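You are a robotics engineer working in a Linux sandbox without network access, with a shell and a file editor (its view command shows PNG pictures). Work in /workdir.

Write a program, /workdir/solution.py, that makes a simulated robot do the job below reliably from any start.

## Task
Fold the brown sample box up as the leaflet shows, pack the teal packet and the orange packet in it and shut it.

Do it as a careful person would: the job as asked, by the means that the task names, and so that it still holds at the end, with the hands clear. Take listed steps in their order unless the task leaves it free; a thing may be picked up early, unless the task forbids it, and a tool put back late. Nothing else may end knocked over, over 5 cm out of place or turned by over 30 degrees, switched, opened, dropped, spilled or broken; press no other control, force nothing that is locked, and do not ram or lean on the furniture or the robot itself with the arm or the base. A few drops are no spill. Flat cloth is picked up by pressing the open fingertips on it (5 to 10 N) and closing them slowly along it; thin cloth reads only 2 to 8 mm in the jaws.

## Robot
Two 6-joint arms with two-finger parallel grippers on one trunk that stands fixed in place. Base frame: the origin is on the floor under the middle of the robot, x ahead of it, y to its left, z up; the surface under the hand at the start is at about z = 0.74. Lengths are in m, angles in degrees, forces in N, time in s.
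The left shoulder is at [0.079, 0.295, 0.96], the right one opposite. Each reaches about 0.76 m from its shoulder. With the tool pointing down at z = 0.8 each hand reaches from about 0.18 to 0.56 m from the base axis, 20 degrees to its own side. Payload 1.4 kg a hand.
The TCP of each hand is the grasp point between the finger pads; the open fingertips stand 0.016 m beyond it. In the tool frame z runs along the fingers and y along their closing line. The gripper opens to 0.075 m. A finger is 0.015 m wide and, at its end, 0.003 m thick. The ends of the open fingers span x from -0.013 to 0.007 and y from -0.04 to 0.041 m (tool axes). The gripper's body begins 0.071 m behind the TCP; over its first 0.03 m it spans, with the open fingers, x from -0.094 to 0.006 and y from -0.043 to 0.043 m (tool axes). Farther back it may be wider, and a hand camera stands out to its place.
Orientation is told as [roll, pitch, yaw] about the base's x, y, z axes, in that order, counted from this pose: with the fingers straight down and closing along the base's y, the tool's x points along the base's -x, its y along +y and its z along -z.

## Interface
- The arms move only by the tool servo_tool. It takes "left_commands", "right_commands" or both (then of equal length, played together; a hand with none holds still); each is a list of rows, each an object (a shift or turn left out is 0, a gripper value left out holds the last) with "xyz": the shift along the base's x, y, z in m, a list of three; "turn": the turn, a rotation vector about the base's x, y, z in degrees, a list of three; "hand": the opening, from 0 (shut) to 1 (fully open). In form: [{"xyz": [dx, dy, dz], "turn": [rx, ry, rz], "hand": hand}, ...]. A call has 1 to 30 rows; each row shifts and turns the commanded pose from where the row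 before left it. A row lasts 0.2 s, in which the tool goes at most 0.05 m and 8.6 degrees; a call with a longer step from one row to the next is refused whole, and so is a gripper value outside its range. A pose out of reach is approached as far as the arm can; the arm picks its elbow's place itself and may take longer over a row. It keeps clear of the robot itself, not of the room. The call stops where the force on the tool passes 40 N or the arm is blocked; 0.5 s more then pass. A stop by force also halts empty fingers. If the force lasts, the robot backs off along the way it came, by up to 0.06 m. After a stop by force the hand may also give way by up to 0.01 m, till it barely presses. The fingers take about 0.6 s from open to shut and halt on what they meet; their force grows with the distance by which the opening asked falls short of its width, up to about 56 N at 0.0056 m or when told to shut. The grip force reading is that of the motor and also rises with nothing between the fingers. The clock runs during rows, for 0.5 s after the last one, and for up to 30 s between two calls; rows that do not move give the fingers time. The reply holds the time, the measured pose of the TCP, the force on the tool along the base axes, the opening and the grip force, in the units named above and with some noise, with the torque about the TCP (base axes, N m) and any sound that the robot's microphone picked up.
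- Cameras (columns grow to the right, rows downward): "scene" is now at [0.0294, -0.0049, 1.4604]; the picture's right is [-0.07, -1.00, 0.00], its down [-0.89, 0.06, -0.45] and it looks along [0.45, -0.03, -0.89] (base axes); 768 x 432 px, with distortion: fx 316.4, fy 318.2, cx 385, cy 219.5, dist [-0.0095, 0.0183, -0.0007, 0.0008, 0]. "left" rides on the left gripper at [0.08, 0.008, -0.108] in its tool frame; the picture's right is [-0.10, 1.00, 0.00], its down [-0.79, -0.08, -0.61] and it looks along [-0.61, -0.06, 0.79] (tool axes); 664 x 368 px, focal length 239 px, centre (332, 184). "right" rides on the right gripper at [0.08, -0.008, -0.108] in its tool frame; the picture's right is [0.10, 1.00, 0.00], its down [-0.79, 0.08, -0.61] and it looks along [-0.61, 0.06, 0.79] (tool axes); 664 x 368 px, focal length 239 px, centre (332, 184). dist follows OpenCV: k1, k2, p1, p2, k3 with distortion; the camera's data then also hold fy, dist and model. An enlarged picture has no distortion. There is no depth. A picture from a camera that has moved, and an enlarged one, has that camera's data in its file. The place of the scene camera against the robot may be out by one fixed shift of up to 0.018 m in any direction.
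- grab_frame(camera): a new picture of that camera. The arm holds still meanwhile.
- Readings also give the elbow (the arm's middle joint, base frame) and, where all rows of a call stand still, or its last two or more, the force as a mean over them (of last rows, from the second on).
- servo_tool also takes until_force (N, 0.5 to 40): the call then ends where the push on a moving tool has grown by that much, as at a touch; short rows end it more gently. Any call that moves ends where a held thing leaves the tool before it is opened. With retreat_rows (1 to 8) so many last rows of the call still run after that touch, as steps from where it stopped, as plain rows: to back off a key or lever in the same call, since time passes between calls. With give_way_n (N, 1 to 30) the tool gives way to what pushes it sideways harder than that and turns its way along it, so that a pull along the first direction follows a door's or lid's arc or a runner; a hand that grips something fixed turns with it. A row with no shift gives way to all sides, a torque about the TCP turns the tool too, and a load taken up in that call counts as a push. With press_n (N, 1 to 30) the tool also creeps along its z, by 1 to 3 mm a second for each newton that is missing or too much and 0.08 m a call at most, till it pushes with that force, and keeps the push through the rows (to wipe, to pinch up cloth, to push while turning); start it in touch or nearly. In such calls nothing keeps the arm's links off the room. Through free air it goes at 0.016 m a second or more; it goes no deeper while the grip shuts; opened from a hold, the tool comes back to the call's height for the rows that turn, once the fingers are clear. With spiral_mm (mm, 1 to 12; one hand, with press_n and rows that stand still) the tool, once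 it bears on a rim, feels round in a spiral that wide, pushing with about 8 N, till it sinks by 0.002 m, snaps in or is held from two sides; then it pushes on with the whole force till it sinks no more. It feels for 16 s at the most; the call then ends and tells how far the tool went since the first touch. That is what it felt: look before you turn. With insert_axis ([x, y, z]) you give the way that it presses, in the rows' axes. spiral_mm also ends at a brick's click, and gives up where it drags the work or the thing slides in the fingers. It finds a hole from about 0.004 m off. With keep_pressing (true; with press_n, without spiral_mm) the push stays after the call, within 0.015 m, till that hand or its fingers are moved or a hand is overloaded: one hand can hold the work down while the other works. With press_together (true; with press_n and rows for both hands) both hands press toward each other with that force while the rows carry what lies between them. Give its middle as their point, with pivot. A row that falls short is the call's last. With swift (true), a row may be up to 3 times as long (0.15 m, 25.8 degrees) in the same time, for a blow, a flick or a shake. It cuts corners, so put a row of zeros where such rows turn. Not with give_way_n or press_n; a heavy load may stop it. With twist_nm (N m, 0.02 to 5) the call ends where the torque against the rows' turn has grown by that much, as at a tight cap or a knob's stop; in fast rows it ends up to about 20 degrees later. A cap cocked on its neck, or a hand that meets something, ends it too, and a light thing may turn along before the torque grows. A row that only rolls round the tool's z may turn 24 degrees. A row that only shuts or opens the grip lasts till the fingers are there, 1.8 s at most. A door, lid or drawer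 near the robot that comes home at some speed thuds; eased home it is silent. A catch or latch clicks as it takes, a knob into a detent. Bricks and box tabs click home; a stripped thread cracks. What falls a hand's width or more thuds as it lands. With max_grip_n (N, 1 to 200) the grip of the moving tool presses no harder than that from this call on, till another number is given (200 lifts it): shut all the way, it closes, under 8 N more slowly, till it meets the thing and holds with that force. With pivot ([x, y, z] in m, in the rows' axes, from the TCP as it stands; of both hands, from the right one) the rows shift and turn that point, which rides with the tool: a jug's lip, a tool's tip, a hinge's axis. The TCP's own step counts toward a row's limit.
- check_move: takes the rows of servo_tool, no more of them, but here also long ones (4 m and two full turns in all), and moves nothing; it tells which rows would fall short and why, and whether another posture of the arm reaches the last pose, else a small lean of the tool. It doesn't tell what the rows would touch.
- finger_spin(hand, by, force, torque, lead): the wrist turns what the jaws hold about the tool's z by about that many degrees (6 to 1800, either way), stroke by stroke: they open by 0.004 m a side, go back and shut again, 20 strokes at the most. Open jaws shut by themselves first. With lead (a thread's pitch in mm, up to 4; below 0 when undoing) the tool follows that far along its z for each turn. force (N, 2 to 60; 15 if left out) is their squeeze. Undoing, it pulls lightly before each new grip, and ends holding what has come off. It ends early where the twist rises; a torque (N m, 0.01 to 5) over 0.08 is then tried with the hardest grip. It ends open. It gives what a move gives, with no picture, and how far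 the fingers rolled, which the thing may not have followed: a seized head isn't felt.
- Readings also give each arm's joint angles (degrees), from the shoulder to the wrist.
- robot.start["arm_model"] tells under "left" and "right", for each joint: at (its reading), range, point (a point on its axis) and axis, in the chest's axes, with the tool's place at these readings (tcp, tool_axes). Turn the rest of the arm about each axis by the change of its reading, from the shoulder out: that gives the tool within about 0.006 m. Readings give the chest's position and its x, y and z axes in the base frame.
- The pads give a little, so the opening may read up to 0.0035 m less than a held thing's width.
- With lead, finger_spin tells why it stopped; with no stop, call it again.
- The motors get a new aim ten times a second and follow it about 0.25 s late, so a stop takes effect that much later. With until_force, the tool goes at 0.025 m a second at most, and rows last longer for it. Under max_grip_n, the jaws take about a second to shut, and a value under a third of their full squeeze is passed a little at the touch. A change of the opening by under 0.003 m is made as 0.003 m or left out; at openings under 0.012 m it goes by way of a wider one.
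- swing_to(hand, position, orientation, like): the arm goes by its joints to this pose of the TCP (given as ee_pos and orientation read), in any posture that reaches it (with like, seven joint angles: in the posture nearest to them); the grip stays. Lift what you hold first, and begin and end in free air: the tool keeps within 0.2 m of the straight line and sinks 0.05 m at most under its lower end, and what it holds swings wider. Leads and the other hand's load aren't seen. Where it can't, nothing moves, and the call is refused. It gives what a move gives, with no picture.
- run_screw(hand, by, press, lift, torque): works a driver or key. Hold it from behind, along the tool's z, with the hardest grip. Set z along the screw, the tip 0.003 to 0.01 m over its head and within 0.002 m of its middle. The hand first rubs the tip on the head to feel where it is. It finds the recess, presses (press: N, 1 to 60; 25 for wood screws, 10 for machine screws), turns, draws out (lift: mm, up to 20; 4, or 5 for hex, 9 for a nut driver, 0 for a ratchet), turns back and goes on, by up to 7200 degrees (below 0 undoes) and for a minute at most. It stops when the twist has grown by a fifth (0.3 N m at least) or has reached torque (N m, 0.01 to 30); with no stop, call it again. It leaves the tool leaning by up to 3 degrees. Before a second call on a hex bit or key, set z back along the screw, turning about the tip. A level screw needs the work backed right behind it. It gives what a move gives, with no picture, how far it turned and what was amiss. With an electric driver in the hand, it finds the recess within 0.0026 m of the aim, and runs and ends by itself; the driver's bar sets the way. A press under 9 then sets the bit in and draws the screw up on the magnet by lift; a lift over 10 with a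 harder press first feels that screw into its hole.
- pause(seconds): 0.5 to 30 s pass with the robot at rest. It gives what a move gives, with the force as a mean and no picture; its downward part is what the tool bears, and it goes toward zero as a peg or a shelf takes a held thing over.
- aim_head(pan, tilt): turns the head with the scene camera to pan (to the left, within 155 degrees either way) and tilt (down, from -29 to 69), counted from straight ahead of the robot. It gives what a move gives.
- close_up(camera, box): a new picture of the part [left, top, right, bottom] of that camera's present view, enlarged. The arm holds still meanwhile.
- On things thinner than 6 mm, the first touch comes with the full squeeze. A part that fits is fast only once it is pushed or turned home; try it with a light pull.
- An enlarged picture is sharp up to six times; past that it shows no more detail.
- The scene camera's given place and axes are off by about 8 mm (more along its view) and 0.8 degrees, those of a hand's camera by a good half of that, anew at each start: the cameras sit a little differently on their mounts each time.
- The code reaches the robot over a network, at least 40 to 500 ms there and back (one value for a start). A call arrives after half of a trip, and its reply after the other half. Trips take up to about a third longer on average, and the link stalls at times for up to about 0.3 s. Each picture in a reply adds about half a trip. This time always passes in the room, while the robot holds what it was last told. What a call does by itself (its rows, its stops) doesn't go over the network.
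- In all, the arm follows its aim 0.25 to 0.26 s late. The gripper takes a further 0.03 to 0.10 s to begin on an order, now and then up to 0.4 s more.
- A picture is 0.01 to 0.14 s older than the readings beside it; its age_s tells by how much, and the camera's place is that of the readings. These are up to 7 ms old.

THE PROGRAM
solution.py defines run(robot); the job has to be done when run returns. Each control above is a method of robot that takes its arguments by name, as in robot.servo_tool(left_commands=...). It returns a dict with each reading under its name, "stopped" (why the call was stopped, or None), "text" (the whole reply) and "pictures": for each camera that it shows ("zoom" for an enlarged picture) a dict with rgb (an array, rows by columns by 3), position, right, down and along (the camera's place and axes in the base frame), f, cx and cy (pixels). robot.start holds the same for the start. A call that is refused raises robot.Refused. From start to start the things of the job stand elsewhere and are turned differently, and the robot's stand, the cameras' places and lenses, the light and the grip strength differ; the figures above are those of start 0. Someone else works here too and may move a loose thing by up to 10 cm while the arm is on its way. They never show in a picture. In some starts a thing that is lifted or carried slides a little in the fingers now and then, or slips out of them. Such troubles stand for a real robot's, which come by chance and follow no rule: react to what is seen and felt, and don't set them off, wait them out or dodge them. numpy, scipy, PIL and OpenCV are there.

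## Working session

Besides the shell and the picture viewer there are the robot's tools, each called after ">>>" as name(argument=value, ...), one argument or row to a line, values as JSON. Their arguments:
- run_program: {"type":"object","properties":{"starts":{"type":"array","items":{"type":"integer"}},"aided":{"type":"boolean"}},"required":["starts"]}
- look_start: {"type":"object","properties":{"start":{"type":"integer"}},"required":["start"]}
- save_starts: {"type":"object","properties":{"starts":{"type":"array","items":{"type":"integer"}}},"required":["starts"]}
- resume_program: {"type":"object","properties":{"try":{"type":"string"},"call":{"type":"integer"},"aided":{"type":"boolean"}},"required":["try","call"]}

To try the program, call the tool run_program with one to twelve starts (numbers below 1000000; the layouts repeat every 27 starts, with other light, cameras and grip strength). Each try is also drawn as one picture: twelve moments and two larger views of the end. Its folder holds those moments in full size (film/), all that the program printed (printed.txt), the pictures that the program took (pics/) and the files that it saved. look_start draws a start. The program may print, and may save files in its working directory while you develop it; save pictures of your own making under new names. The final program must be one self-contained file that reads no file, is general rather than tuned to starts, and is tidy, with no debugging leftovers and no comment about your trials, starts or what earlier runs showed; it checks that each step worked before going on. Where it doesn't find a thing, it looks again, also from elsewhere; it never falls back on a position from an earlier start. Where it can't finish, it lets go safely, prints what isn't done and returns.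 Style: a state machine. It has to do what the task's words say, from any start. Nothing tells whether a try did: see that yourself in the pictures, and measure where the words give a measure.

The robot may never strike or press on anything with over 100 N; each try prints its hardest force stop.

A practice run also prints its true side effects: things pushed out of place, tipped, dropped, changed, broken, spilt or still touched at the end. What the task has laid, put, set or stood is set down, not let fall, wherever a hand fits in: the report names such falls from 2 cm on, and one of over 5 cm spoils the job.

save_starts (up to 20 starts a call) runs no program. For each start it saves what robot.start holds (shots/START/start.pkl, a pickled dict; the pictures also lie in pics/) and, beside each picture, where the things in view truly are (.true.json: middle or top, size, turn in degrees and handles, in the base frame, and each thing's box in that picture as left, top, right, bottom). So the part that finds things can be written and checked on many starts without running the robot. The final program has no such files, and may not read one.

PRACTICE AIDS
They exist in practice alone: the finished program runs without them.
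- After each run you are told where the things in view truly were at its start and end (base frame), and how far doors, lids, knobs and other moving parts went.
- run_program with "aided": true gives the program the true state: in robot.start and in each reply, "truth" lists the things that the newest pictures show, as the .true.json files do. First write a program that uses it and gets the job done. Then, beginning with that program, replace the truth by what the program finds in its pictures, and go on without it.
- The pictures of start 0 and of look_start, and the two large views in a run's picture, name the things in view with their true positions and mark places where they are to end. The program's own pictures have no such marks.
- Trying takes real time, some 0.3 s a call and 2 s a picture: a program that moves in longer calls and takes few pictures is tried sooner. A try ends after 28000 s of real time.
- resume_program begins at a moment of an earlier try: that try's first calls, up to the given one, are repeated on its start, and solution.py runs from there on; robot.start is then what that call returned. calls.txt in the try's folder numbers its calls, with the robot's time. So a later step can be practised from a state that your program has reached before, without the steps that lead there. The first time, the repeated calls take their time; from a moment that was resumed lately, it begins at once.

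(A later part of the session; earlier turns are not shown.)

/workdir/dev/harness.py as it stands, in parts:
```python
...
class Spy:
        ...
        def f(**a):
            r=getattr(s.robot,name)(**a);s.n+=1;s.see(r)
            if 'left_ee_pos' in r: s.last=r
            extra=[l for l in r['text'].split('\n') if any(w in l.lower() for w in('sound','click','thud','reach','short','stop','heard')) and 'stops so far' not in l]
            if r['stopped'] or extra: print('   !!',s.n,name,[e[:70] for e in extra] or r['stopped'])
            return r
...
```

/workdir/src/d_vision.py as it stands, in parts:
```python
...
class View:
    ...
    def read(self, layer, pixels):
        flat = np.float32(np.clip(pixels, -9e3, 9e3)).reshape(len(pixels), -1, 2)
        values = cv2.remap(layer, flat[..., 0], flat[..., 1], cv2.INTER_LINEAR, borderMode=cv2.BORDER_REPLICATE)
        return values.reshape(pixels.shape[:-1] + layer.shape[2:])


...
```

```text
truly, at the start (base frame, m): brown sample box middle [0.467, 0.011, 0.741], turned -119.0 degrees; teal packet middle [0.465, 0.335, 0.749], turned 57.0 degrees; brown sample box inside top [0.469, 0.01, 0.743], turned -119.0 degrees; orange packet middle [0.561, 0.182, 0.749], turned 117.0 degrees; brown sample box right front ear middle [0.345, -0.031, 0.741], turned to -0.0 degrees (shut 90.0, open 0.0); brown sample box right side middle [0.421, -0.073, 0.741], turned to -0.0 degrees (shut 90.0, open 0.0); brown sample box front wall middle [0.392, 0.052, 0.741], turned to -0.0 degrees (shut 90.0, open 0.0); brown sample box wall top middle [0.368, 0.065, 0.741], turned to -0.0 degrees (shut 90.0, open 0.0); brown sample box inner wall middle [0.345, 0.078, 0.741], turned to 0.0 degrees (shut 90.0, open 0.0); brown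 sample box right back ear middle [0.496, -0.114, 0.741], turned to 0.0 degrees (shut 90.0, open 0.0); brown sample box left front ear middle [0.437, 0.137, 0.741], turned to -0.0 degrees (shut 90.0, open 0.0); brown sample box back wall middle [0.542, -0.031, 0.741], turned to -0.0 degrees (shut 90.0, open 0.0); brown sample box left side middle [0.514, 0.095, 0.741], turned to -0.0 degrees (shut 90.0, open 0.0); brown sample box right lid wing middle [0.574, -0.145, 0.741], turned to 0.0 degrees (shut 90.0, open 0.0); spool of white cord middle [0.55, 0.36, 0.763], turned 180.0 degrees; brown sample box lid middle [0.613, -0.07, 0.741], turned to -0.0 degrees (shut 90.0, open 0.0)
truly, at the end (base frame, m): brown sample box middle [0.353, -0.106, 0.741], turned -24.0 degrees; teal packet middle [0.381, -0.114, 0.752], turned 156.0 degrees; brown sample box inside top [0.353, -0.105, 0.743], turned -24.0 degrees; orange packet middle [0.329, -0.086, 0.752], turned 156.0 degrees; brown sample box left lid wing middle [0.327, -0.006, 0.837], turned to 103.4 degrees (shut 90.0, open 0.0); brown sample box lid middle [0.392, -0.016, 0.833], turned to 39.8 degrees (shut 90.0, open 0.0); brown sample box lid flap middle [0.388, -0.026, 0.902], turned to 50.9 degrees (shut 90.0, open 0.0); brown sample box wall top middle [0.329, -0.16, 0.79], turned to 78.8 degrees (shut 90.0, open 0.0); brown sample box right lid wing middle [0.444, -0.057, 0.837], turned to 100.3 degrees (shut 90.0, open 0.0); brown sample box inner wall middle [0.331, -0.156, 0.767], turned to 100.2 degrees (shut 90.0, open 0.0); brown sample box front wall middle [0.328, -0.163, 0.766], turned to 89.5 degrees (shut 90.0, open 0.0); brown sample box right side middle [0.418, -0.135, 0.766], turned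 to 91.3 degrees (shut 90.0, open 0.0); brown sample box left back ear middle [0.335, -0.033, 0.766], turned to 85.3 degrees (shut 90.0, open 0.0); brown sample box back wall middle [0.384, -0.034, 0.759], turned to 46.5 degrees (shut 90.0, open 0.0); brown sample box left front ear middle [0.29, -0.142, 0.766], turned to 89.9 degrees (shut 90.0, open 0.0); brown sample box right back ear middle [0.416, -0.07, 0.765], turned to 90.0 degrees (shut 90.0, open 0.0)
truly, parts that move: brown sample box right front ear turns from 90 (shut) to 0 (open) degrees: -0 at the start, -13.7 to 150.3 on the way, 89.6 at the end; brown sample box right side turns from 90 (shut) to 0 (open) degrees: -0 at the start, -0 to 143 on the way, 91.3 at the end; brown sample box front wall turns from 90 (shut) to 0 (open) degrees: -0 at the start, -0 to 90.9 on the way, 89.5 at the end; brown sample box wall top turns from 90 (shut) to 0 (open) degrees: -0 at the start, -0 to 98.5 on the way, 78.8 at the end; brown sample box inner wall turns from 90 (shut) to 0 (open) degrees: 0 at the start, 0 to 109.1 on the way, 100.2 at the end; brown sample box right back ear turns from 90 (shut) to 0 (open) degrees: 0 at the start, -14 to 151.4 on the way, 90 at the end; brown sample box left front ear turns from 90 (shut) to 0 (open) degrees: -0 at the start, -11.3 to 153.7 on the way, 89.9 at the end; brown sample box back wall turns from 90 (shut) to 0 (open) degrees: -0 at the start, -0.8 to 90.5 on the way, 46.5 at the end
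TROUBLE [627] square_wing: the carton does not look as it should ['look']
TROUBLE [695] bend_flap: the left arm cannot reach that far ['bend_on_lid', 'prepare', 'grasp', 'take', 'take', 'follow', 'path_through']
TROUBLE [902] shut: a wing has caught on the side of the box []
TROUBLE [915] shut: the left hand has no good grip on the side- ['team_up', 'arrange', 'carry', 'carry', 'grasp']
TROUBLE [924] recover: the carton does not look as it should ['look']
TROUBLE [933] recover: the carton does not look as it should ['look']
TRUE [89.5, 78.8, 100.2, 46.5, 39.8, 50.9] [[-32.0, 53.0, 11.0], [27.0, 56.0, 11.0]]
END 933 real=2099 survey calibrate first_sidex3 second_side square_sidex2 turn_earx4 raise_front lock_front raise_back raise_wingx2 square_wing recover square_wing bend_flap recover bend_flap bend_lid packx2 shut recover shut recoverx2 | (381,-52) yaw 148.7 b=87 l=62 fl=65 w+=89 w-=106 gape 31.2

start 40: the program ran to its end; ended at 1532 s after 889 calls; force stops 0; side effects: none; picture: runs/074_start40/film.png
truly, at the start (base frame, m): brown sample box middle [0.469, -0.024, 0.741], turned -106.0 degrees; teal packet middle [0.388, 0.238, 0.749], turned 107.0 degrees; brown sample box inside top [0.471, -0.025, 0.743], turned -106.0 degrees; orange packet middle [0.502, 0.136, 0.749], turned 89.0 degrees; spool of white cord middle [0.45, 0.31, 0.763], turned 180.0 degrees; brown sample box right front ear middle [0.359, -0.093, 0.741], turned to -0.0 degrees (shut 90.0, open 0.0); brown sample box inner wall middle [0.334, 0.013, 0.741], turned to 0.0 degrees (shut 90.0, open 0.0); brown sample box left front ear middle [0.411, 0.091, 0.741], turned to -0.0 degrees (shut 90.0, open 0.0); brown sample box wall top middle [0.36, 0.006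, 0.741], turned to -0.0 degrees (shut 90.0, open 0.0); brown sample box front wall middle [0.386, -0.001, 0.741], turned to -0.0 degrees (shut 90.0, open 0.0); brown sample box right side middle [0.443, -0.117, 0.741], turned to -0.0 degrees (shut 90.0, open 0.0); brown sample box left side middle [0.495, 0.068, 0.741], turned to -0.0 degrees (shut 90.0, open 0.0); brown sample box right back ear middle [0.525, -0.139, 0.741], turned to 0.0 degrees (shut 90.0, open 0.0); brown sample box back wall middle [0.552, -0.048, 0.741], turned to -0.0 degrees (shut 90.0, open 0.0); brown sample box left back ear middle [0.577, 0.045, 0.741], turned to 0.0 degrees (shut 90.0, open 0.0); blue shorts middle [0.494, 0.58, 0.773], its own corners (two of the hem, then the upper outer ends) [[0.449, 0.591, 0.741], [0.457, 0.462, 0.741], [0.562, 0.462, 0.746], [0.587, 0.611, 0.742]], the middle of its top edge [0.514, 0.505, 0.741], 18% lying open
truly, at the end (base frame, m): brown sample box middle [0.398, -0.009, 0.741], turned -153.0 degrees; blue shorts middle [0.494, 0.58, 0.773], its own corners (two of the hem, then the upper outer ends) [[0.449, 0.591, 0.741], [0.457, 0.462, 0.741], [0.562, 0.462, 0.746], [0.587, 0.611, 0.742]], the middle of its top edge [0.514, 0.505, 0.741], 18% lying open; spool of white cord middle [0.45, 0.31, 0.763], turned 180.0 degrees
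truly, parts that move: brown sample box right front ear turns from 90 (shut) to 0 (open) degrees: -0 at the start, -11.8 to 150.7 on the way, 89.6 at the end; brown sample box inner wall turns from 90 (shut) to 0 (open) degrees: 0 at the start, 0 to 102.3 on the way, 99.2 at the end; brown sample box left front ear turns from 90 (shut) to 0 (open) degrees: -0 at the start, -16.1 to 151.2 on the way, 89.6 at the end; brown sample box wall top turns from 90 (shut) to 0 (open) degrees: -0 at the start, -0 to 97.4 on the way, 79.8 at the end; brown sample box front wall turns from 90 (shut) to 0 (open) degrees: -0 at the start, -0 to 90.8 on the way, 89.5 at the end; brown sample box right side turns from 90 (shut) to 0 (open) degrees: -0 at the start, -0 to 142.1 on the way, 90.2 at the end; brown sample box left side turns from 90 (shut) to 0 (open) degrees: -0 at the start, -0 to 143.7 on the way, 89.9 at the end; brown sample box right back ear turns from 90 (shut) to 0 (open) degrees: 0 at the start, -12.1 to 151.5 on the way, 89.4 at the end
TRUE [89.5, 79.8, 99.2, 87.4, 92.0, 87.5] [[31.0, 4.0, 11.0], [-28.0, 2.0, 11.0]]
END 889 real=1991 survey calibrate first_sidex3 second_side square_sidex2 turn_earx4 raise_front lock_front raise_back raise_wingx2 square_wing lay_flat bend_flap bend_lid packx2 shut press_home finish | (403,-16) yaw -153.7 b=90 l=88 fl=90 w+=104 w-=104 gape 1.3

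start 42: the program ran to its end; ended at 1756 s after 794 calls; force stops 0; side effects: none; picture: runs/074_start42/film.png
truly, at the start (base frame, m): brown sample box middle [0.48, -0.11, 0.741], turned -68.0 degrees; teal packet middle [0.402, 0.049, 0.749], turned 95.0 degrees; brown sample box inside top [0.481, -0.11, 0.743], turned -68.0 degrees; orange packet middle [0.305, 0.154, 0.749], turned -67.0 degrees; spool of white cord middle [0.45, 0.21, 0.763], turned 180.0 degrees; brown sample box left front ear middle [0.362, -0.055, 0.741], turned to -0.0 degrees (shut 90.0, open 0.0); brown sample box left side middle [0.443, -0.022, 0.741], turned to -0.0 degrees (shut 90.0, open 0.0); brown sample box left back ear middle [0.522, 0.01, 0.741], turned to 0.0 degrees (shut 90.0, open 0.0); brown sample box front wall middle [0.4, -0.143, 0.741], turned to -0.0 degrees (shut 90.0, open 0.0); brown sample box wall top middle [0.375, -0.154, 0.741], turned to -0.0 degrees (shut 90.0, open 0.0); brown sample box right front ear middle [0.435, -0.232, 0.741], turned to -0.0 degrees (shut 90.0, open 0.0); brown sample box inner wall middle [0.35, -0.164, 0.741], turned to 0.0 degrees (shut 90.0, open 0.0); brown sample box left lid wing middle [0.604, 0.032, 0.741], turned to 0.0 degrees (shut 90.0, open 0.0); brown sample box back wall middle [0.559, -0.078, 0.741], turned to -0.0 degrees (shut 90.0, open 0.0); brown sample box lid middle [0.633, -0.047, 0.741], turned to -0.0 degrees (shut 90.0, open 0.0); brown sample box right side middle [0.516, -0.199, 0.741], turned to -0.0 degrees (shut 90.0, open 0.0)
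truly, at the end (base frame, m): brown sample box middle [0.391, -0.081, 0.742], turned 149.0 degrees; teal packet middle [0.402, 0.049, 0.749], turned 95.0 degrees; brown sample box inside top [0.391, -0.082, 0.743], turned 149.0 degrees; orange packet middle [0.305, 0.154, 0.749], turned -67.0 degrees; brown sample box right side middle [0.331, -0.044, 0.766], turned to 91.2 degrees (shut 90.0, open 0.0); brown sample box right back ear middle [0.324, -0.108, 0.765], turned to 89.4 degrees (shut 90.0, open 0.0); brown sample box right lid wing middle [0.286, -0.131, 0.833], turned to 97.7 degrees (shut 90.0, open 0.0); brown sample box right front ear middle [0.386, -0.009, 0.765], turned to 89.6 degrees (shut 90.0, open 0.0); brown sample box wall top middle [0.422, -0.031, 0.79], turned to 81.3 degrees (shut 90.0, open 0.0); brown sample box inner wall middle [0.42, -0.034, 0.767], turned to 97.7 degrees (shut 90.0, open 0.0); brown sample box front wall middle [0.423, -0.028, 0.766], turned to 89.5 degrees (shut 90.0, open 0.0); brown sample box back wall middle [0.35, -0.15, 0.756], turned to 37.7 degrees (shut 90.0, open 0.0); brown sample box lid middle [0.333, -0.178, 0.826], turned to 37.5 degrees (shut 90.0, open 0.0); brown sample box left back ear middle [0.4, -0.153, 0.765], turned to 91.8 degrees (shut 90.0, open 0.0); brown sample box lid flap middle [0.331, -0.181, 0.896], turned to 52.3 degrees (shut 90.0, open 0.0); brown sample box left side middle [0.453, -0.118, 0.766], turned to 90.1 degrees (shut 90.0, open 0.0)
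truly, parts that move: brown sample box left front ear turns from 90 (shut) to 0 (open) degrees: -0 at the start, -13.7 to 150.5 on the way, 89.6 at the end; brown sample box left side turns from 90 (shut) to 0 (open) degrees: -0 at the start, -0 to 142.9 on the way, 90.1 at the end; brown sample box left back ear turns from 90 (shut) to 0 (open) degrees: 0 at the start, -13.9 to 155.5 on the way, 91.8 at the end; brown sample box front wall turns from 90 (shut) to 0 (open) degrees: -0 at the start, -0.3 to 90.9 on the way, 89.5 at the end; brown sample box wall top turns from 90 (shut) to 0 (open) degrees: -0 at the start, -0 to 97.3 on the way, 81.3 at the end; brown sample box right front ear turns from 90 (shut) to 0 (open) degrees: -0 at the start, -13.1 to 147.4 on the way, 89.6 at the end; brown sample box inner wall turns from 90 (shut) to 0 (open) degrees: 0 at the start, 0 to 110.3 on the way, 97.7 at the end; brown sample box left lid wing turns from 90 (shut) to 0 (open) degrees: 0 at the start, 0 to 172 on the way, 103.2 at the end
TROUBLE [147] second_side: a move was cut short (out of reach) ['overbend', 'let_go', 'grip', 'play']
CRASH TypeError("unsupported operand type(s) for @: 'NoneType' and 'Pose'") ['step:2339', 'spied:2472', 'pack:2151', 'pick_up:2178', 'begin:1645', 'sweep:1254', 'on:1250']
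TRUE [89.5, 81.3, 97.7, 37.7, 37.5, 52.3] [[48.0, -122.0, 7.0], [186.0, -162.0, 7.0]]
END 794 real=2124 survey calibrate first_sidex3 second_side recover square_sidex2 turn_earx4 raise_front lock_front raise_back raise_wingx2 square_wing lay_flat bend_flap bend_lid | (381,-80) yaw 149.0 b=37 l=38 fl=56 w+=98 w-=104 gape 104.9

start 50: the program ran to its end; ended at 1584 s after 915 calls; force stops 0; side effects: none; picture: runs/074_start50/film.png
truly, at the start (base frame, m): brown sample box middle [0.487, -0.067, 0.741], turned 58.0 degrees; teal packet middle [0.31, 0.184, 0.749], turned 74.0 degrees; brown sample box inside top [0.485, -0.066, 0.743], turned 58.0 degrees; orange packet middle [0.458, 0.167, 0.749], turned -11.0 degrees; spool of white cord middle [0.4, 0.26, 0.763], turned -180.0 degrees; brown sample box lid flap middle [0.28, 0.06, 0.741], turned to 0.0 degrees (shut 90.0, open 0.0); brown sample box right lid wing middle [0.387, 0.094, 0.741], turned to 0.0 degrees (shut 90.0, open 0.0); brown sample box lid middle [0.345, 0.02, 0.741], turned to -0.0 degrees (shut 90.0, open 0.0); brown sample box right back ear middle [0.464, 0.059, 0.741], turned to 0.0 degrees (shut 90.0, open 0.0); brown sample box left lid wing middle [0.298, -0.05, 0.741], turned to 0.0 degrees (shut 90.0, open 0.0); brown sample box back wall middle [0.414, -0.022, 0.741], turned to -0.0 degrees (shut 90.0, open 0.0); brown sample box left back ear middle [0.364, -0.104, 0.741], turned to 0.0 degrees (shut 90.0, open 0.0); brown sample box right side middle [0.537, 0.015, 0.741], turned to -0.0 degrees (shut 90.0, open 0.0); brown sample box left front ear middle [0.511, -0.194, 0.741], turned to -0.0 degrees (shut 90.0, open 0.0); brown sample box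 left side middle [0.437, -0.148, 0.741], turned to -0.0 degrees (shut 90.0, open 0.0)
truly, at the end (base frame, m): brown sample box middle [0.371, -0.04, 0.741], turned -174.0 degrees; blue shorts middle [0.444, 0.531, 0.773], its own corners (two of the hem, then the upper outer ends) [[0.398, 0.541, 0.741], [0.407, 0.412, 0.741], [0.511, 0.413, 0.746], [0.537, 0.561, 0.742]], the middle of its top edge [0.464, 0.455, 0.741], 18% lying open; spool of white cord middle [0.4, 0.26, 0.763], turned -180.0 degrees
truly, parts that move: brown sample box lid flap turns from 90 (shut) to 0 (open) degrees: 0 at the start, 0 to 124.4 on the way, 87.5 at the end; brown sample box right lid wing turns from 90 (shut) to 0 (open) degrees: 0 at the start, 0 to 172 on the way, 99.8 at the end; brown sample box lid turns from 90 (shut) to 0 (open) degrees: -0 at the start, -0.5 to 92.1 on the way, 92.1 at the end; brown sample box right back ear turns from 90 (shut) to 0 (open) degrees: 0 at the start, -13.8 to 148.6 on the way, 89.4 at the end; brown sample box left lid wing turns from 90 (shut) to 0 (open) degrees: 0 at the start, 0 to 172 on the way, 102.3 at the end; brown sample box back wall turns from 90 (shut) to 0 (open) degrees: -0 at the start, -0.6 to 90.5 on the way, 87.4 at the end; brown sample box left back ear turns from 90 (shut) to 0 (open) degrees: 0 at the start, -13.8 to 155.9 on the way, 89.4 at the end; brown sample box right side turns from 90 (shut) to 0 (open) degrees: -0 at the start, -0 to 142.9 on the way, 90 at the end
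TRUE [89.5, 80.7, 98.4, 87.4, 92.1, 87.5] [[35.0, 20.0, 10.0], [-26.0, 17.0, 10.0]]
END 915 real=2063 survey calibrate first_sidex3 turn_round square_side turn_round first_side square_side turn_earx4 raise_front lock_front raise_back raise_wingx2 square_wing lay_flat bend_flap bend_lid packx2 shut press_home finish | (374,-32) yaw -172.7 b=89 l=88 fl=90 w+=104 w-=104 gape 2.8

start 53: the program ran to its end; ended at 1659 s after 938 calls; force stops 0; side effects: none; picture: runs/074_start53/film.png
truly, at the start (base frame, m): brown sample box middle [0.472, -0.08, 0.741], turned 84.0 degrees; teal packet middle [0.3, 0.198, 0.749], turned 8.0 degrees; brown sample box inside top [0.471, -0.08, 0.743], turned 84.0 degrees; orange packet middle [0.539, 0.165, 0.749], turned -137.0 degrees; spool of white cord middle [0.45, 0.31, 0.763], turned -180.0 degrees; brown sample box right back ear middle [0.398, 0.024, 0.741], turned to 0.0 degrees (shut 90.0, open 0.0); brown sample box right lid wing middle [0.313, 0.022, 0.741], turned to 0.0 degrees (shut 90.0, open 0.0); brown sample box right side middle [0.483, 0.015, 0.741], turned to -0.0 degrees (shut 90.0, open 0.0); brown sample box right front ear middle [0.569, 0.006, 0.741], turned to -0.0 degrees (shut 90.0, open 0.0); brown sample box left back ear middle [0.377, -0.166, 0.741], turned to 0.0 degrees (shut 90.0, open 0.0); brown sample box left lid wing middle [0.295, -0.146, 0.741], turned to 0.0 degrees (shut 90.0, open 0.0); brown sample box back wall middle [0.387, -0.071, 0.741], turned to -0.0 degrees (shut 90.0, open 0.0); brown sample box lid middle [0.307, -0.062, 0.741], turned to -0.0 degrees (shut 90.0, open 0.0); brown sample box lid flap middle [0.232, -0.054, 0.741], turned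 to 0.0 degrees (shut 90.0, open 0.0); brown sample box left side middle [0.462, -0.175, 0.741], turned to -0.0 degrees (shut 90.0, open 0.0); blue shorts middle [0.494, 0.581, 0.773], its own corners (two of the hem, then the upper outer ends) [[0.448, 0.591, 0.741], [0.457, 0.462, 0.741], [0.561, 0.463, 0.746], [0.587, 0.611, 0.742]], the middle of its top edge [0.514, 0.505, 0.741], 18% lying open
truly, at the end (base frame, m): brown sample box middle [0.369, 0.002, 0.741], turned -174.0 degrees; blue shorts middle [0.494, 0.581, 0.773], its own corners (two of the hem, then the upper outer ends) [[0.448, 0.591, 0.741], [0.457, 0.462, 0.741], [0.561, 0.463, 0.746], [0.587, 0.611, 0.742]], the middle of its top edge [0.514, 0.505, 0.741], 18% lying open; spool of white cord middle [0.45, 0.31, 0.763], turned -180.0 degrees
truly, parts that move: brown sample box right back ear turns from 90 (shut) to 0 (open) degrees: 0 at the start, -14.1 to 149.4 on the way, 89.4 at the end; brown sample box right lid wing turns from 90 (shut) to 0 (open) degrees: 0 at the start, -0.2 to 172 on the way, 99.3 at the end; brown sample box right side turns from 90 (shut) to 0 (open) degrees: -0 at the start, -0 to 143 on the way, 90.6 at the end; brown sample box right front ear turns from 90 (shut) to 0 (open) degrees: -0 at the start, -13.9 to 155.4 on the way, 89.6 at the end; brown sample box left back ear turns from 90 (shut) to 0 (open) degrees: 0 at the start, -13.5 to 151.9 on the way, 89.4 at the end; brown sample box left lid wing turns from 90 (shut) to 0 (open) degrees: 0 at the start, 0 to 171.8 on the way, 102.2 at the end; brown sample box back wall turns from 90 (shut) to 0 (open) degrees: -0 at the start, -1 to 90.5 on the way, 87.4 at the end; brown sample box lid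 turns from 90 (shut) to 0 (open) degrees: -0 at the start, -0.3 to 92.2 on the way, 92.1 at the end
TRUE [89.5, 80.9, 98.2, 87.4, 92.1, 87.5] [[28.0, 13.0, 10.0], [-30.0, 17.0, 10.0]]
END 938 real=2130 survey calibrate first_sidex2 turn_round square_side turn_round first_side square_side turn_earx5 raise_front lock_front raise_back raise_wingx2 square_wing lay_flat bend_flap bend_lid packx2 shut press_home finish | (368,6) yaw -173.2 b=89 l=89 fl=90 w+=103 w-=103 gape 1.5

start 38: the program ran to its end; ended at 1876 s after 1055 calls; force stops 0; side effects: none; picture: runs/074_start38/film.png
truly, at the start (base frame, m): brown sample box middle [0.458, -0.091, 0.741], turned -76.0 degrees; teal packet middle [0.525, 0.123, 0.749], turned 29.0 degrees; brown sample box inside top [0.46, -0.091, 0.743], turned -76.0 degrees; orange packet middle [0.68, 0.1, 0.749], turned -12.0 degrees; brown sample box inner wall middle [0.322, -0.124, 0.741], turned to -0.0 degrees (shut 90.0, open 0.0); brown sample box wall top middle [0.348, -0.118, 0.741], turned to -0.0 degrees (shut 90.0, open 0.0); brown sample box front wall middle [0.375, -0.111, 0.741], turned to -0.0 degrees (shut 90.0, open 0.0); brown sample box right front ear middle [0.396, -0.204, 0.741], turned to -0.0 degrees (shut 90.0, open 0.0); brown sample box left front ear middle [0.351, -0.019, 0.741], turned to -0.0 degrees (shut 90.0, open 0.0); brown sample box right side middle [0.481, -0.184, 0.741], turned to -0.0 degrees (shut 90.0, open 0.0); blue shorts middle [0.594, 0.48, 0.773], its own corners (two of the hem, then the upper outer ends) [[0.548, 0.491, 0.741], [0.557, 0.362, 0.741], [0.662, 0.362, 0.746], [0.687, 0.51, 0.742]], the middle of its top edge [0.614, 0.405, 0.741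], 18% lying open; brown sample box left side middle [0.436, 0.002, 0.741], turned to -0.0 degrees (shut 90.0, open 0.0); brown sample box back wall middle [0.542, -0.071, 0.741], turned to -0.0 degrees (shut 90.0, open 0.0); brown sample box right back ear middle [0.564, -0.164, 0.741], turned to 0.0 degrees (shut 90.0, open 0.0); brown sample box left back ear middle [0.519, 0.022, 0.741], turned to 0.0 degrees (shut 90.0, open 0.0); brown sample box lid middle [0.62, -0.052, 0.741], turned to -0.0 degrees (shut 90.0, open 0.0)
truly, at the end (base frame, m): brown sample box middle [0.383, -0.137, 0.741], turned -30.0 degrees; brown sample box inside top [0.384, -0.136, 0.743], turned -30.0 degrees; brown sample box wall top middle [0.354, -0.188, 0.79], turned to 80.5 degrees (shut 90.0, open 0.0); brown sample box front wall middle [0.353, -0.191, 0.766], turned to 89.5 degrees (shut 90.0, open 0.0); brown sample box inner wall middle [0.356, -0.185, 0.767], turned to 98.5 degrees (shut 90.0, open 0.0); brown sample box lid flap middle [0.358, -0.181, 0.771], turned to 87.5 degrees (shut 90.0, open 0.0); brown sample box left front ear middle [0.318, -0.167, 0.766], turned to 89.6 degrees (shut 90.0, open 0.0); blue shorts middle [0.594, 0.48, 0.773], its own corners (two of the hem, then the upper outer ends) [[0.548, 0.491, 0.741], [0.557, 0.362, 0.741], [0.662, 0.362, 0.746], [0.687, 0.51, 0.742]], the middle of its top edge [0.614, 0.405, 0.741], 18% lying open; brown sample box lid middle [0.387, -0.131, 0.79], turned to 92.1 degrees (shut 90.0, open 0.0); brown sample box right side middle [0.445, -0.173, 0.766], turned to 90.8 degrees (shut 90.0, open 0.0); brown sample box right lid wing middle [0.441, -0.165, 0.773], turned to 100.1 degrees (shut 90.0, open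 0.0); brown sample box left lid wing middle [0.33, -0.102, 0.773], turned to 100.1 degrees (shut 90.0, open 0.0); brown sample box left side middle [0.321, -0.102, 0.766], turned to 89.5 degrees (shut 90.0, open 0.0)
truly, parts that move: brown sample box inner wall turns from 90 (shut) to 0 (open) degrees: -0 at the start, -1.4 to 110.8 on the way, 98.5 at the end; brown sample box wall top turns from 90 (shut) to 0 (open) degrees: -0 at the start, -1.9 to 98.6 on the way, 80.5 at the end; brown sample box front wall turns from 90 (shut) to 0 (open) degrees: -0 at the start, -0 to 90.8 on the way, 89.5 at the end; brown sample box right front ear turns from 90 (shut) to 0 (open) degrees: -0 at the start, -14.4 to 149.1 on the way, 89.6 at the end; brown sample box left front ear turns from 90 (shut) to 0 (open) degrees: -0 at the start, -11.9 to 154.7 on the way, 89.6 at the end; brown sample box right side turns from 90 (shut) to 0 (open) degrees: -0 at the start, -0 to 143.3 on the way, 90.8 at the end; brown sample box left side turns from 90 (shut) to 0 (open) degrees: -0 at the start, -0 to 142.1 on the way, 89.5 at the end; brown sample box back wall turns from 90 (shut) to 0 (open) degrees: -0 at the start, -0.9 to 90.5 on the way, 87.4 at the end
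TROUBLE [890] pack: there is no place for the carton that suits the next step ['arrange']
TRUE [89.5, 80.5, 98.5, 87.4, 92.1, 87.5] [[34.0, 17.0, 11.0], [-23.0, 9.0, 11.0]]
END 1055 real=2348 survey calibrate first_sidex3 second_side square_sidex2 turn_earx4 raise_front lock_front raise_back raise_wingx2 square_wing lay_flat square_wing lay_flat bend_flap bend_lid packx2 draw_near pack draw_near pack draw_near pack recover pack shut press_home finish | (376,-140) yaw -30.4 b=90 l=89 fl=90 w+=100 w-=102 gape 1.0

start 47: the program ran to its end; ended at 1825 s after 907 calls; force stops 0; side effects: none; picture: runs/074_start47/film.png
truly, at the start (base frame, m): brown sample box middle [0.476, -0.149, 0.741], turned -100.0 degrees; teal packet middle [0.585, 0.105, 0.749], turned 104.0 degrees; brown sample box inside top [0.478, -0.15, 0.743], turned -100.0 degrees; orange packet middle [0.398, 0.093, 0.749], turned -174.0 degrees; brown sample box inner wall middle [0.338, -0.126, 0.741], turned to -0.0 degrees (shut 90.0, open 0.0); brown sample box right front ear middle [0.374, -0.229, 0.741], turned to -0.0 degrees (shut 90.0, open 0.0); brown sample box wall top middle [0.364, -0.131, 0.741], turned to -0.0 degrees (shut 90.0, open 0.0); brown sample box front wall middle [0.391, -0.135, 0.741], turned to -0.0 degrees (shut 90.0, open 0.0); blue shorts middle [0.594, 0.48, 0.773], its own corners (two of the hem, then the upper outer ends) [[0.548, 0.491, 0.741], [0.557, 0.362, 0.741], [0.662, 0.362, 0.746], [0.687, 0.51, 0.742]], the middle of its top edge [0.614, 0.405, 0.741], 18% lying open; brown sample box right side middle [0.46, -0.244, 0.741], turned to -0.0 degrees (shut 90.0, open 0.0); brown sample box left front ear middle [0.405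, -0.041, 0.741], turned to -0.0 degrees (shut 90.0, open 0.0); brown sample box left side middle [0.492, -0.055, 0.741], turned to -0.0 degrees (shut 90.0, open 0.0); brown sample box right back ear middle [0.544, -0.258, 0.741], turned to 0.0 degrees (shut 90.0, open 0.0); spool of white cord middle [0.55, 0.21, 0.763], turned 180.0 degrees; brown sample box back wall middle [0.56, -0.164, 0.741], turned to -0.0 degrees (shut 90.0, open 0.0); brown sample box left back ear middle [0.576, -0.069, 0.741], turned to 0.0 degrees (shut 90.0, open 0.0)
truly, at the end (base frame, m): brown sample box middle [0.383, -0.118, 0.741], turned 179.0 degrees; teal packet middle [0.352, -0.13, 0.752], turned 0.0 degrees; brown sample box inside top [0.383, -0.12, 0.743], turned 179.0 degrees; orange packet middle [0.41, -0.127, 0.752], turned 179.0 degrees; brown sample box wall top middle [0.384, -0.06, 0.79], turned to 80.7 degrees (shut 90.0, open 0.0); brown sample box lid flap middle [0.382, -0.2, 0.903], turned to 53.5 degrees (shut 90.0, open 0.0); brown sample box inner wall middle [0.384, -0.064, 0.767], turned to 98.4 degrees (shut 90.0, open 0.0); brown sample box front wall middle [0.384, -0.057, 0.766], turned to 89.5 degrees (shut 90.0, open 0.0); brown sample box left lid wing middle [0.445, -0.197, 0.838], turned to 102.4 degrees (shut 90.0, open 0.0); brown sample box lid middle [0.382, -0.214, 0.834], turned to 39.0 degrees (shut 90.0, open 0.0); brown sample box left side middle [0.455, -0.119, 0.766], turned to 90.2 degrees (shut 90.0, open 0.0); brown sample box right front ear middle [0.342, -0.059, 0.766], turned to 89.6 degrees (shut 90.0, open 0.0); brown sample box right lid wing middle [0.318, -0.195, 0.838], turned to 98.1 degrees (shut 90.0, open 0.0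); brown sample box left back ear middle [0.427, -0.178, 0.765], turned to 87.6 degrees (shut 90.0, open 0.0); brown sample box right side middle [0.312, -0.117, 0.766], turned to 89.8 degrees (shut 90.0, open 0.0); brown sample box right back ear middle [0.338, -0.176, 0.766], turned to 89.7 degrees (shut 90.0, open 0.0)
truly, parts that move: brown sample box inner wall turns from 90 (shut) to 0 (open) degrees: -0 at the start, -0 to 108 on the way, 98.4 at the end; brown sample box right front ear turns from 90 (shut) to 0 (open) degrees: -0 at the start, -12.6 to 150.7 on the way, 89.6 at the end; brown sample box wall top turns from 90 (shut) to 0 (open) degrees: -0 at the start, -0 to 98.1 on the way, 80.7 at the end; brown sample box front wall turns from 90 (shut) to 0 (open) degrees: -0 at the start, -0 to 90.8 on the way, 89.5 at the end; brown sample box right side turns from 90 (shut) to 0 (open) degrees: -0 at the start, -0 to 142.5 on the way, 89.8 at the end; brown sample box left front ear turns from 90 (shut) to 0 (open) degrees: -0 at the start, -16.5 to 147.8 on the way, 89.6 at the end; brown sample box left side turns from 90 (shut) to 0 (open) degrees: -0 at the start, -0 to 143.8 on the way, 90.2 at the end; brown sample box right back ear turns from 90 (shut) to 0 (open) degrees: 0 at the start, -12.9 to 150.5 on the way, 89.7 at the end
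TROUBLE [858] shut: a wing has caught on the side of the box []
TROUBLE [871] recover: the carton does not look as it should ['look']
TROUBLE [880] recover: the carton does not look as it should ['look']
TROUBLE [889] recover: the carton does not look as it should ['look']
TROUBLE [898] recover: the carton does not look as it should ['look']
TROUBLE [907] recover: the carton does not look as it should ['look']
TRUE [89.5, 80.7, 98.4, 49.0, 39.0, 53.5] [[-96.0, 17.0, 10.0], [-59.0, 61.0, 10.0]]
END 907 real=2219 survey calibrate first_sidex2 second_side square_sidex2 turn_earx4 raise_front lock_front raise_back raise_wingx2 square_wing lay_flat bend_flap bend_lid pack draw_near packx2 shut recoverx5 | (405,-212) yaw -47.0 b=89 l=59 fl=58 w+=103 w-=102 gape 32.2
```

```bash
cd /workdir; for s in 37 36; do echo "--- $s"; awk '/=== .* pack/{p=1} /=== .* shut/{p=0} p' runs/074_start$s/log.txt | grep -v hist | cut -c1-150; done; cat > dev/q.py <<'E'
exec(open('/workdir/dev/off.py').read())
def pic(run,n):
    """pictures taken at calls near n"""
    d=glob.glob('/workdir/runs/'+run)[0];fs=sorted(glob.glob(d+'/pics/*.png'),key=lambda f:int(f.split('/')[-1].split('_')[0]))
    return [f for f in fs if n[0]<=int(f.split('/')[-1].split('_')[0])<=n[1]]
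E
ls runs/074_start27/pics | grep png | sort -n | tail -32 | tr '\n' ' '
```

```text
--- 37
=== 776 t=1514 real=1898 pack (377,-73) yaw -30.2 b=34 l=38 fl=53 w+=100 w-=99
 [783] carry to [ 0.38  -0.068] -150
 [783] pinch right side+ (23, 0, -15, 1)
 [788] look m=0.55/470 moved 0,0 err 7.3 1.7 0.7 w-=104/99 r[-1,-2,,0]
 [805] look m=0.47/249 moved 4,0 err 8.8 0.4 0.8 w-=104/99 r[2,3,0]
 [829] look m=0.50/292 moved 1,1 err 8.3 0.9 0.0 w-=104/99 l[0,2,1]
 [845] look m=0.53/311 moved 6,2 err 8.6 0.5 -0.0 w-=104/99 l[-1,-1,-1]
=== 848 t=1634 real=2028 pack (368,-67) yaw -149.0 b=35 l=36 fl=53 w+=100 w-=99
   !! 869 servo_tool ['stopped in row 9 (left hand): the held thing left the tool; the comman']
TROUBLE [870] pack: a move was cut short (stopped in row 9 (left hand): the held thing left the tool; the commanded pose is now the measured one) ['br
     l err [-0.5  0.2 -0.3] [ 0.2  0.1 -0.1] w 0.0189 F [-2.6, 2.5, -1.3]
     r err [-0.3  0.2  0.6] [-0.4 -0.  -0. ] w 0.0749 F [-0.6, 0.7, -1.1]
pack: a move was cut short (stopped in row 9 (left hand): the held thing left the tool; the commanded pose is now the measured one)
=== 870 t=1668 real=2056 recover (368,-67) yaw -148.9 b=35 l=36 fl=53 w+=100 w-=99
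 [880] look m=0.54/712 moved 0,0 err 8.0 1.2 0.3 l[2,0,0] r[,0,-1,,1]
=== 880 t=1690 real=2081 pack (368,-67) yaw -148.9 b=35 l=36 fl=53 w+=100 w-=99
--- 36
=== 803 t=1524 real=1964 pack (383,-106) yaw -28.6 b=38 l=34 fl=50 w+=103 w-=100
 [810] carry to [ 0.38  -0.106] 150
 [810] pinch right side+ (23, 0, -15, 1)
 [815] look m=0.63/458 moved 0,0 err 3.3 2.8 1.0 w-=103/100 r[1,0,1]
 [825] look m=0.59/424 moved 6,1 err 2.1 3.2 1.0 w-=103/100 r[-1,,3,,0]
 [825] pinch right side+ (23, -25, -15, -1)
 [831] look m=0.63/410 moved 0,0 err 2.0 3.4 0.9 w-=103/100 r[-1,,3,,3]
 [846] look m=0.65/243 moved 4,1 err 3.7 2.9 0.1 w-=103/100 r[,3,,0,-2]
 [867] look m=0.58/379 moved 0,0 err 3.2 2.8 0.3 w-=103/100 l[0,1,0] r[0,3,0]
 [880] look m=0.60/395 moved 1,0 err 2.9 2.7 0.1 w-=103/100 l[-2,-1,-1] r[0,0,0]
=== 883 t=1653 real=2122 pack (379,-110) yaw 149.0 b=38 l=34 fl=50 w+=103 w-=100
 [908] look m=0.58/415 moved 0,0 err 2.9 3.0 0.2 w-=103/100 l[-3,,0,,0] r[1,3,0]
   ?? settle left left 2.6mm 0.2deg [ 0.2  0.1 -0.  -0.1  0.1  0.2] elbow 49.0
   ?? settle left left 4.7mm 0.5deg [ 0.   0.2 -1.2  0.8 -0.3  0.3] elbow 46.0
 [930] look m=0.60/409 moved 6,1 err 3.1 3.1 0.4 t=82/90 i=98/90 w-=103/100 l[,2,,1,-1]
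913_scene.png 914_zoom.png 915_zoom.png 918_zoom.png 919_left.png 920_right.png 923_zoom.png 926_left.png 931_scene.png 932_zoom.png 933_zoom.png 936_zoom.png 937_left.png 938_right.png 941_zoom.png 944_left.png 949_scene.png 950_zoom.png 951_zoom.png 954_zoom.png 955_left.png 956_right.png 959_zoom.png 962_left.png 967_scene.png 968_zoom.png 969_zoom.png 972_zoom.png 973_left.png 974_right.png 977_zoom.png 980_left.png 
```

```bash
cd /workdir && sed -n 848,871p runs/074_start37/calls.txt | awk '{printf "%s:%s:%s  ",$1,$2,$4}'; echo; ls runs/074_start37/pics | grep png | sort -n | tail -42 | tr '\n' ' '; echo;  sed -n 883,931p runs/074_start36/calls.txt | awk '{printf "%s:%s:%s  ",$1,$2,$4}'; echo; ls runs/074_start36/pics | grep png | sort -n | tail -42 | tr '\n' ' '; ls runs/074_start27/pics | grep png | sort -n | tail -62 | head -30| tr '\n' ' '
```

```text
848:1634.6:close_up  849:1635.7:servo_tool  850:1636.7:servo_tool  851:1636.9:close_up  852:1638.2:servo_tool  853:1645.8:servo_tool  854:1646.0:grab_frame  855:1647.1:servo_tool  856:1648.1:servo_tool  857:1649.0:servo_tool  858:1650.0:servo_tool  859:1650.9:servo_tool  860:1651.1:grab_frame  861:1652.2:servo_tool  862:1653.2:servo_tool  863:1656.5:servo_tool  864:1657.9:servo_tool  865:1658.8:servo_tool  866:1661.6:servo_tool  867:1663.1:servo_tool  868:1664.1:servo_tool  869:1667.3:servo_tool  870:1668.2:servo_tool  871:1669.3:servo_tool  
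842_left.png 843_right.png 858_zoom.png 859_left.png 860_right.png 863_left.png 869_left.png 883_zoom.png 884_left.png 885_right.png 899_zoom.png 900_left.png 901_right.png 904_zoom.png 907_zoom.png 910_left.png 916_left.png 929_scene.png 930_zoom.png 931_zoom.png 934_zoom.png 935_left.png 936_right.png 939_zoom.png 943_zoom.png 944_left.png 945_right.png 963_zoom.png 964_left.png 965_right.png 996_zoom.png 997_left.png 998_right.png 1001_zoom.png 1002_left.png 1003_right.png 1011_zoom.png 1012_left.png 1013_right.png 1017_zoom.png 1018_left.png 1019_right.png 
883:1653.1:close_up  884:1654.1:servo_tool  885:1654.9:servo_tool  886:1655.0:close_up  887:1656.1:servo_tool  888:1663.6:servo_tool  889:1665.6:servo_tool  890:1665.7:grab_frame  891:1666.8:servo_tool  892:1667.6:servo_tool  893:1668.5:servo_tool  894:1669.3:servo_tool  895:1670.2:servo_tool  896:1670.3:grab_frame  897:1671.2:servo_tool  898:1674.5:servo_tool  899:1675.7:servo_tool  900:1676.7:servo_tool  901:1679.8:servo_tool  902:1681.3:servo_tool  903:1682.1:servo_tool  904:1690.0:servo_tool  905:1693.7:servo_tool  906:1693.8:close_up  907:1694.0:grab_frame  908:1694.3:grab_frame  909:1696.8:servo_tool  910:1697.8:servo_tool  911:1698.7:servo_tool  912:1699.5:servo_tool  913:1700.4:servo_tool  914:1701.2:servo_tool  915:1702.1:servo_tool  916:1704.3:servo_tool  917:1705.2:servo_tool  918:1706.0:servo_tool  919:1706.9:servo_tool  920:1707.7:servo_tool  921:1708.6:servo_tool  922:1709.4:servo_tool  923:1710.2:servo_tool  924:1711.1:servo_tool  925:1713.1:servo_tool  926:1714.4:servo_tool  927:1717.2:servo_tool  928:1717.4:close_up  929:1717.6:grab_frame  930:1717.8:grab_frame  931:1726.8:servo_tool  
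886_left.png 887_right.png 900_zoom.png 901_left.png 902_right.png 904_left.png 910_left.png 922_zoom.png 923_left.png 924_right.png 935_zoom.png 936_left.png 937_right.png 940_zoom.png 943_zoom.png 947_left.png 953_left.png 963_zoom.png 964_left.png 965_right.png 986_zoom.png 987_left.png 988_right.png 991_zoom.png 995_zoom.png 996_left.png 997_right.png 1016_zoom.png 1017_left.png 1018_right.png 1039_zoom.png 1040_left.png 1042_right.png 1045_zoom.png 1046_left.png 1047_right.png 1055_zoom.png 1056_left.png 1057_right.png 1061_zoom.png 1062_left.png 1063_right.png 794_right.png 805_zoom.png 806_left.png 807_right.png 810_right.png 816_right.png 832_zoom.png 833_left.png 834_right.png 846_zoom.png 847_left.png 848_right.png 851_zoom.png 854_zoom.png 865_zoom.png 868_zoom.png 869_left.png 870_right.png 884_zoom.png 885_left.png 886_right.png 888_left.png 893_scene.png 894_zoom.png 895_zoom.png 899_zoom.png 900_left.png 901_right.png 905_zoom.png 908_left.png 
```

```bash
cd /workdir; ls; wc -l src/*.py; ls dev; ls runs | tail -30
```

```text
dev
last.sh
mont.py
p.sh
pics
runs
shots
solution.py
src
src_v1
start0
   106 src/a_head.py
   217 src/b_arm.py
   152 src/c_model.py
   280 src/d_vision.py
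   162 src/e_find.py
   277 src/f_rig.py
   160 src/g_plan.py
   311 src/h_work.py
   684 src/i_job.py
  2349 total
body.py
build.py
dry.py
dv.py
e1.py
e2.py
e3.py
e4.py
e5.py
e6.py
e7.py
e8.py
e9.py
ed.py
gapfit.py
gp.py
harness.py
lay.py
layouts.pkl
lib.py
mk.sh
mkstock.py
off.py
q.py
rect.py
s1.py
stock
tr.py
v4.py
vo.py
vt.py
x.py
x_close.py
066_start5
067_start5
068_start5
069_start5
070_start5
071_start5
072_start1
072_start4
072_start5
072_start7
073_start1
073_start11
073_start14
073_start2
073_start3
073_start4
073_start5
073_start7
074_start27
074_start33
074_start35
074_start36
074_start37
074_start38
074_start39
074_start40
074_start42
074_start47
074_start50
074_start53
```

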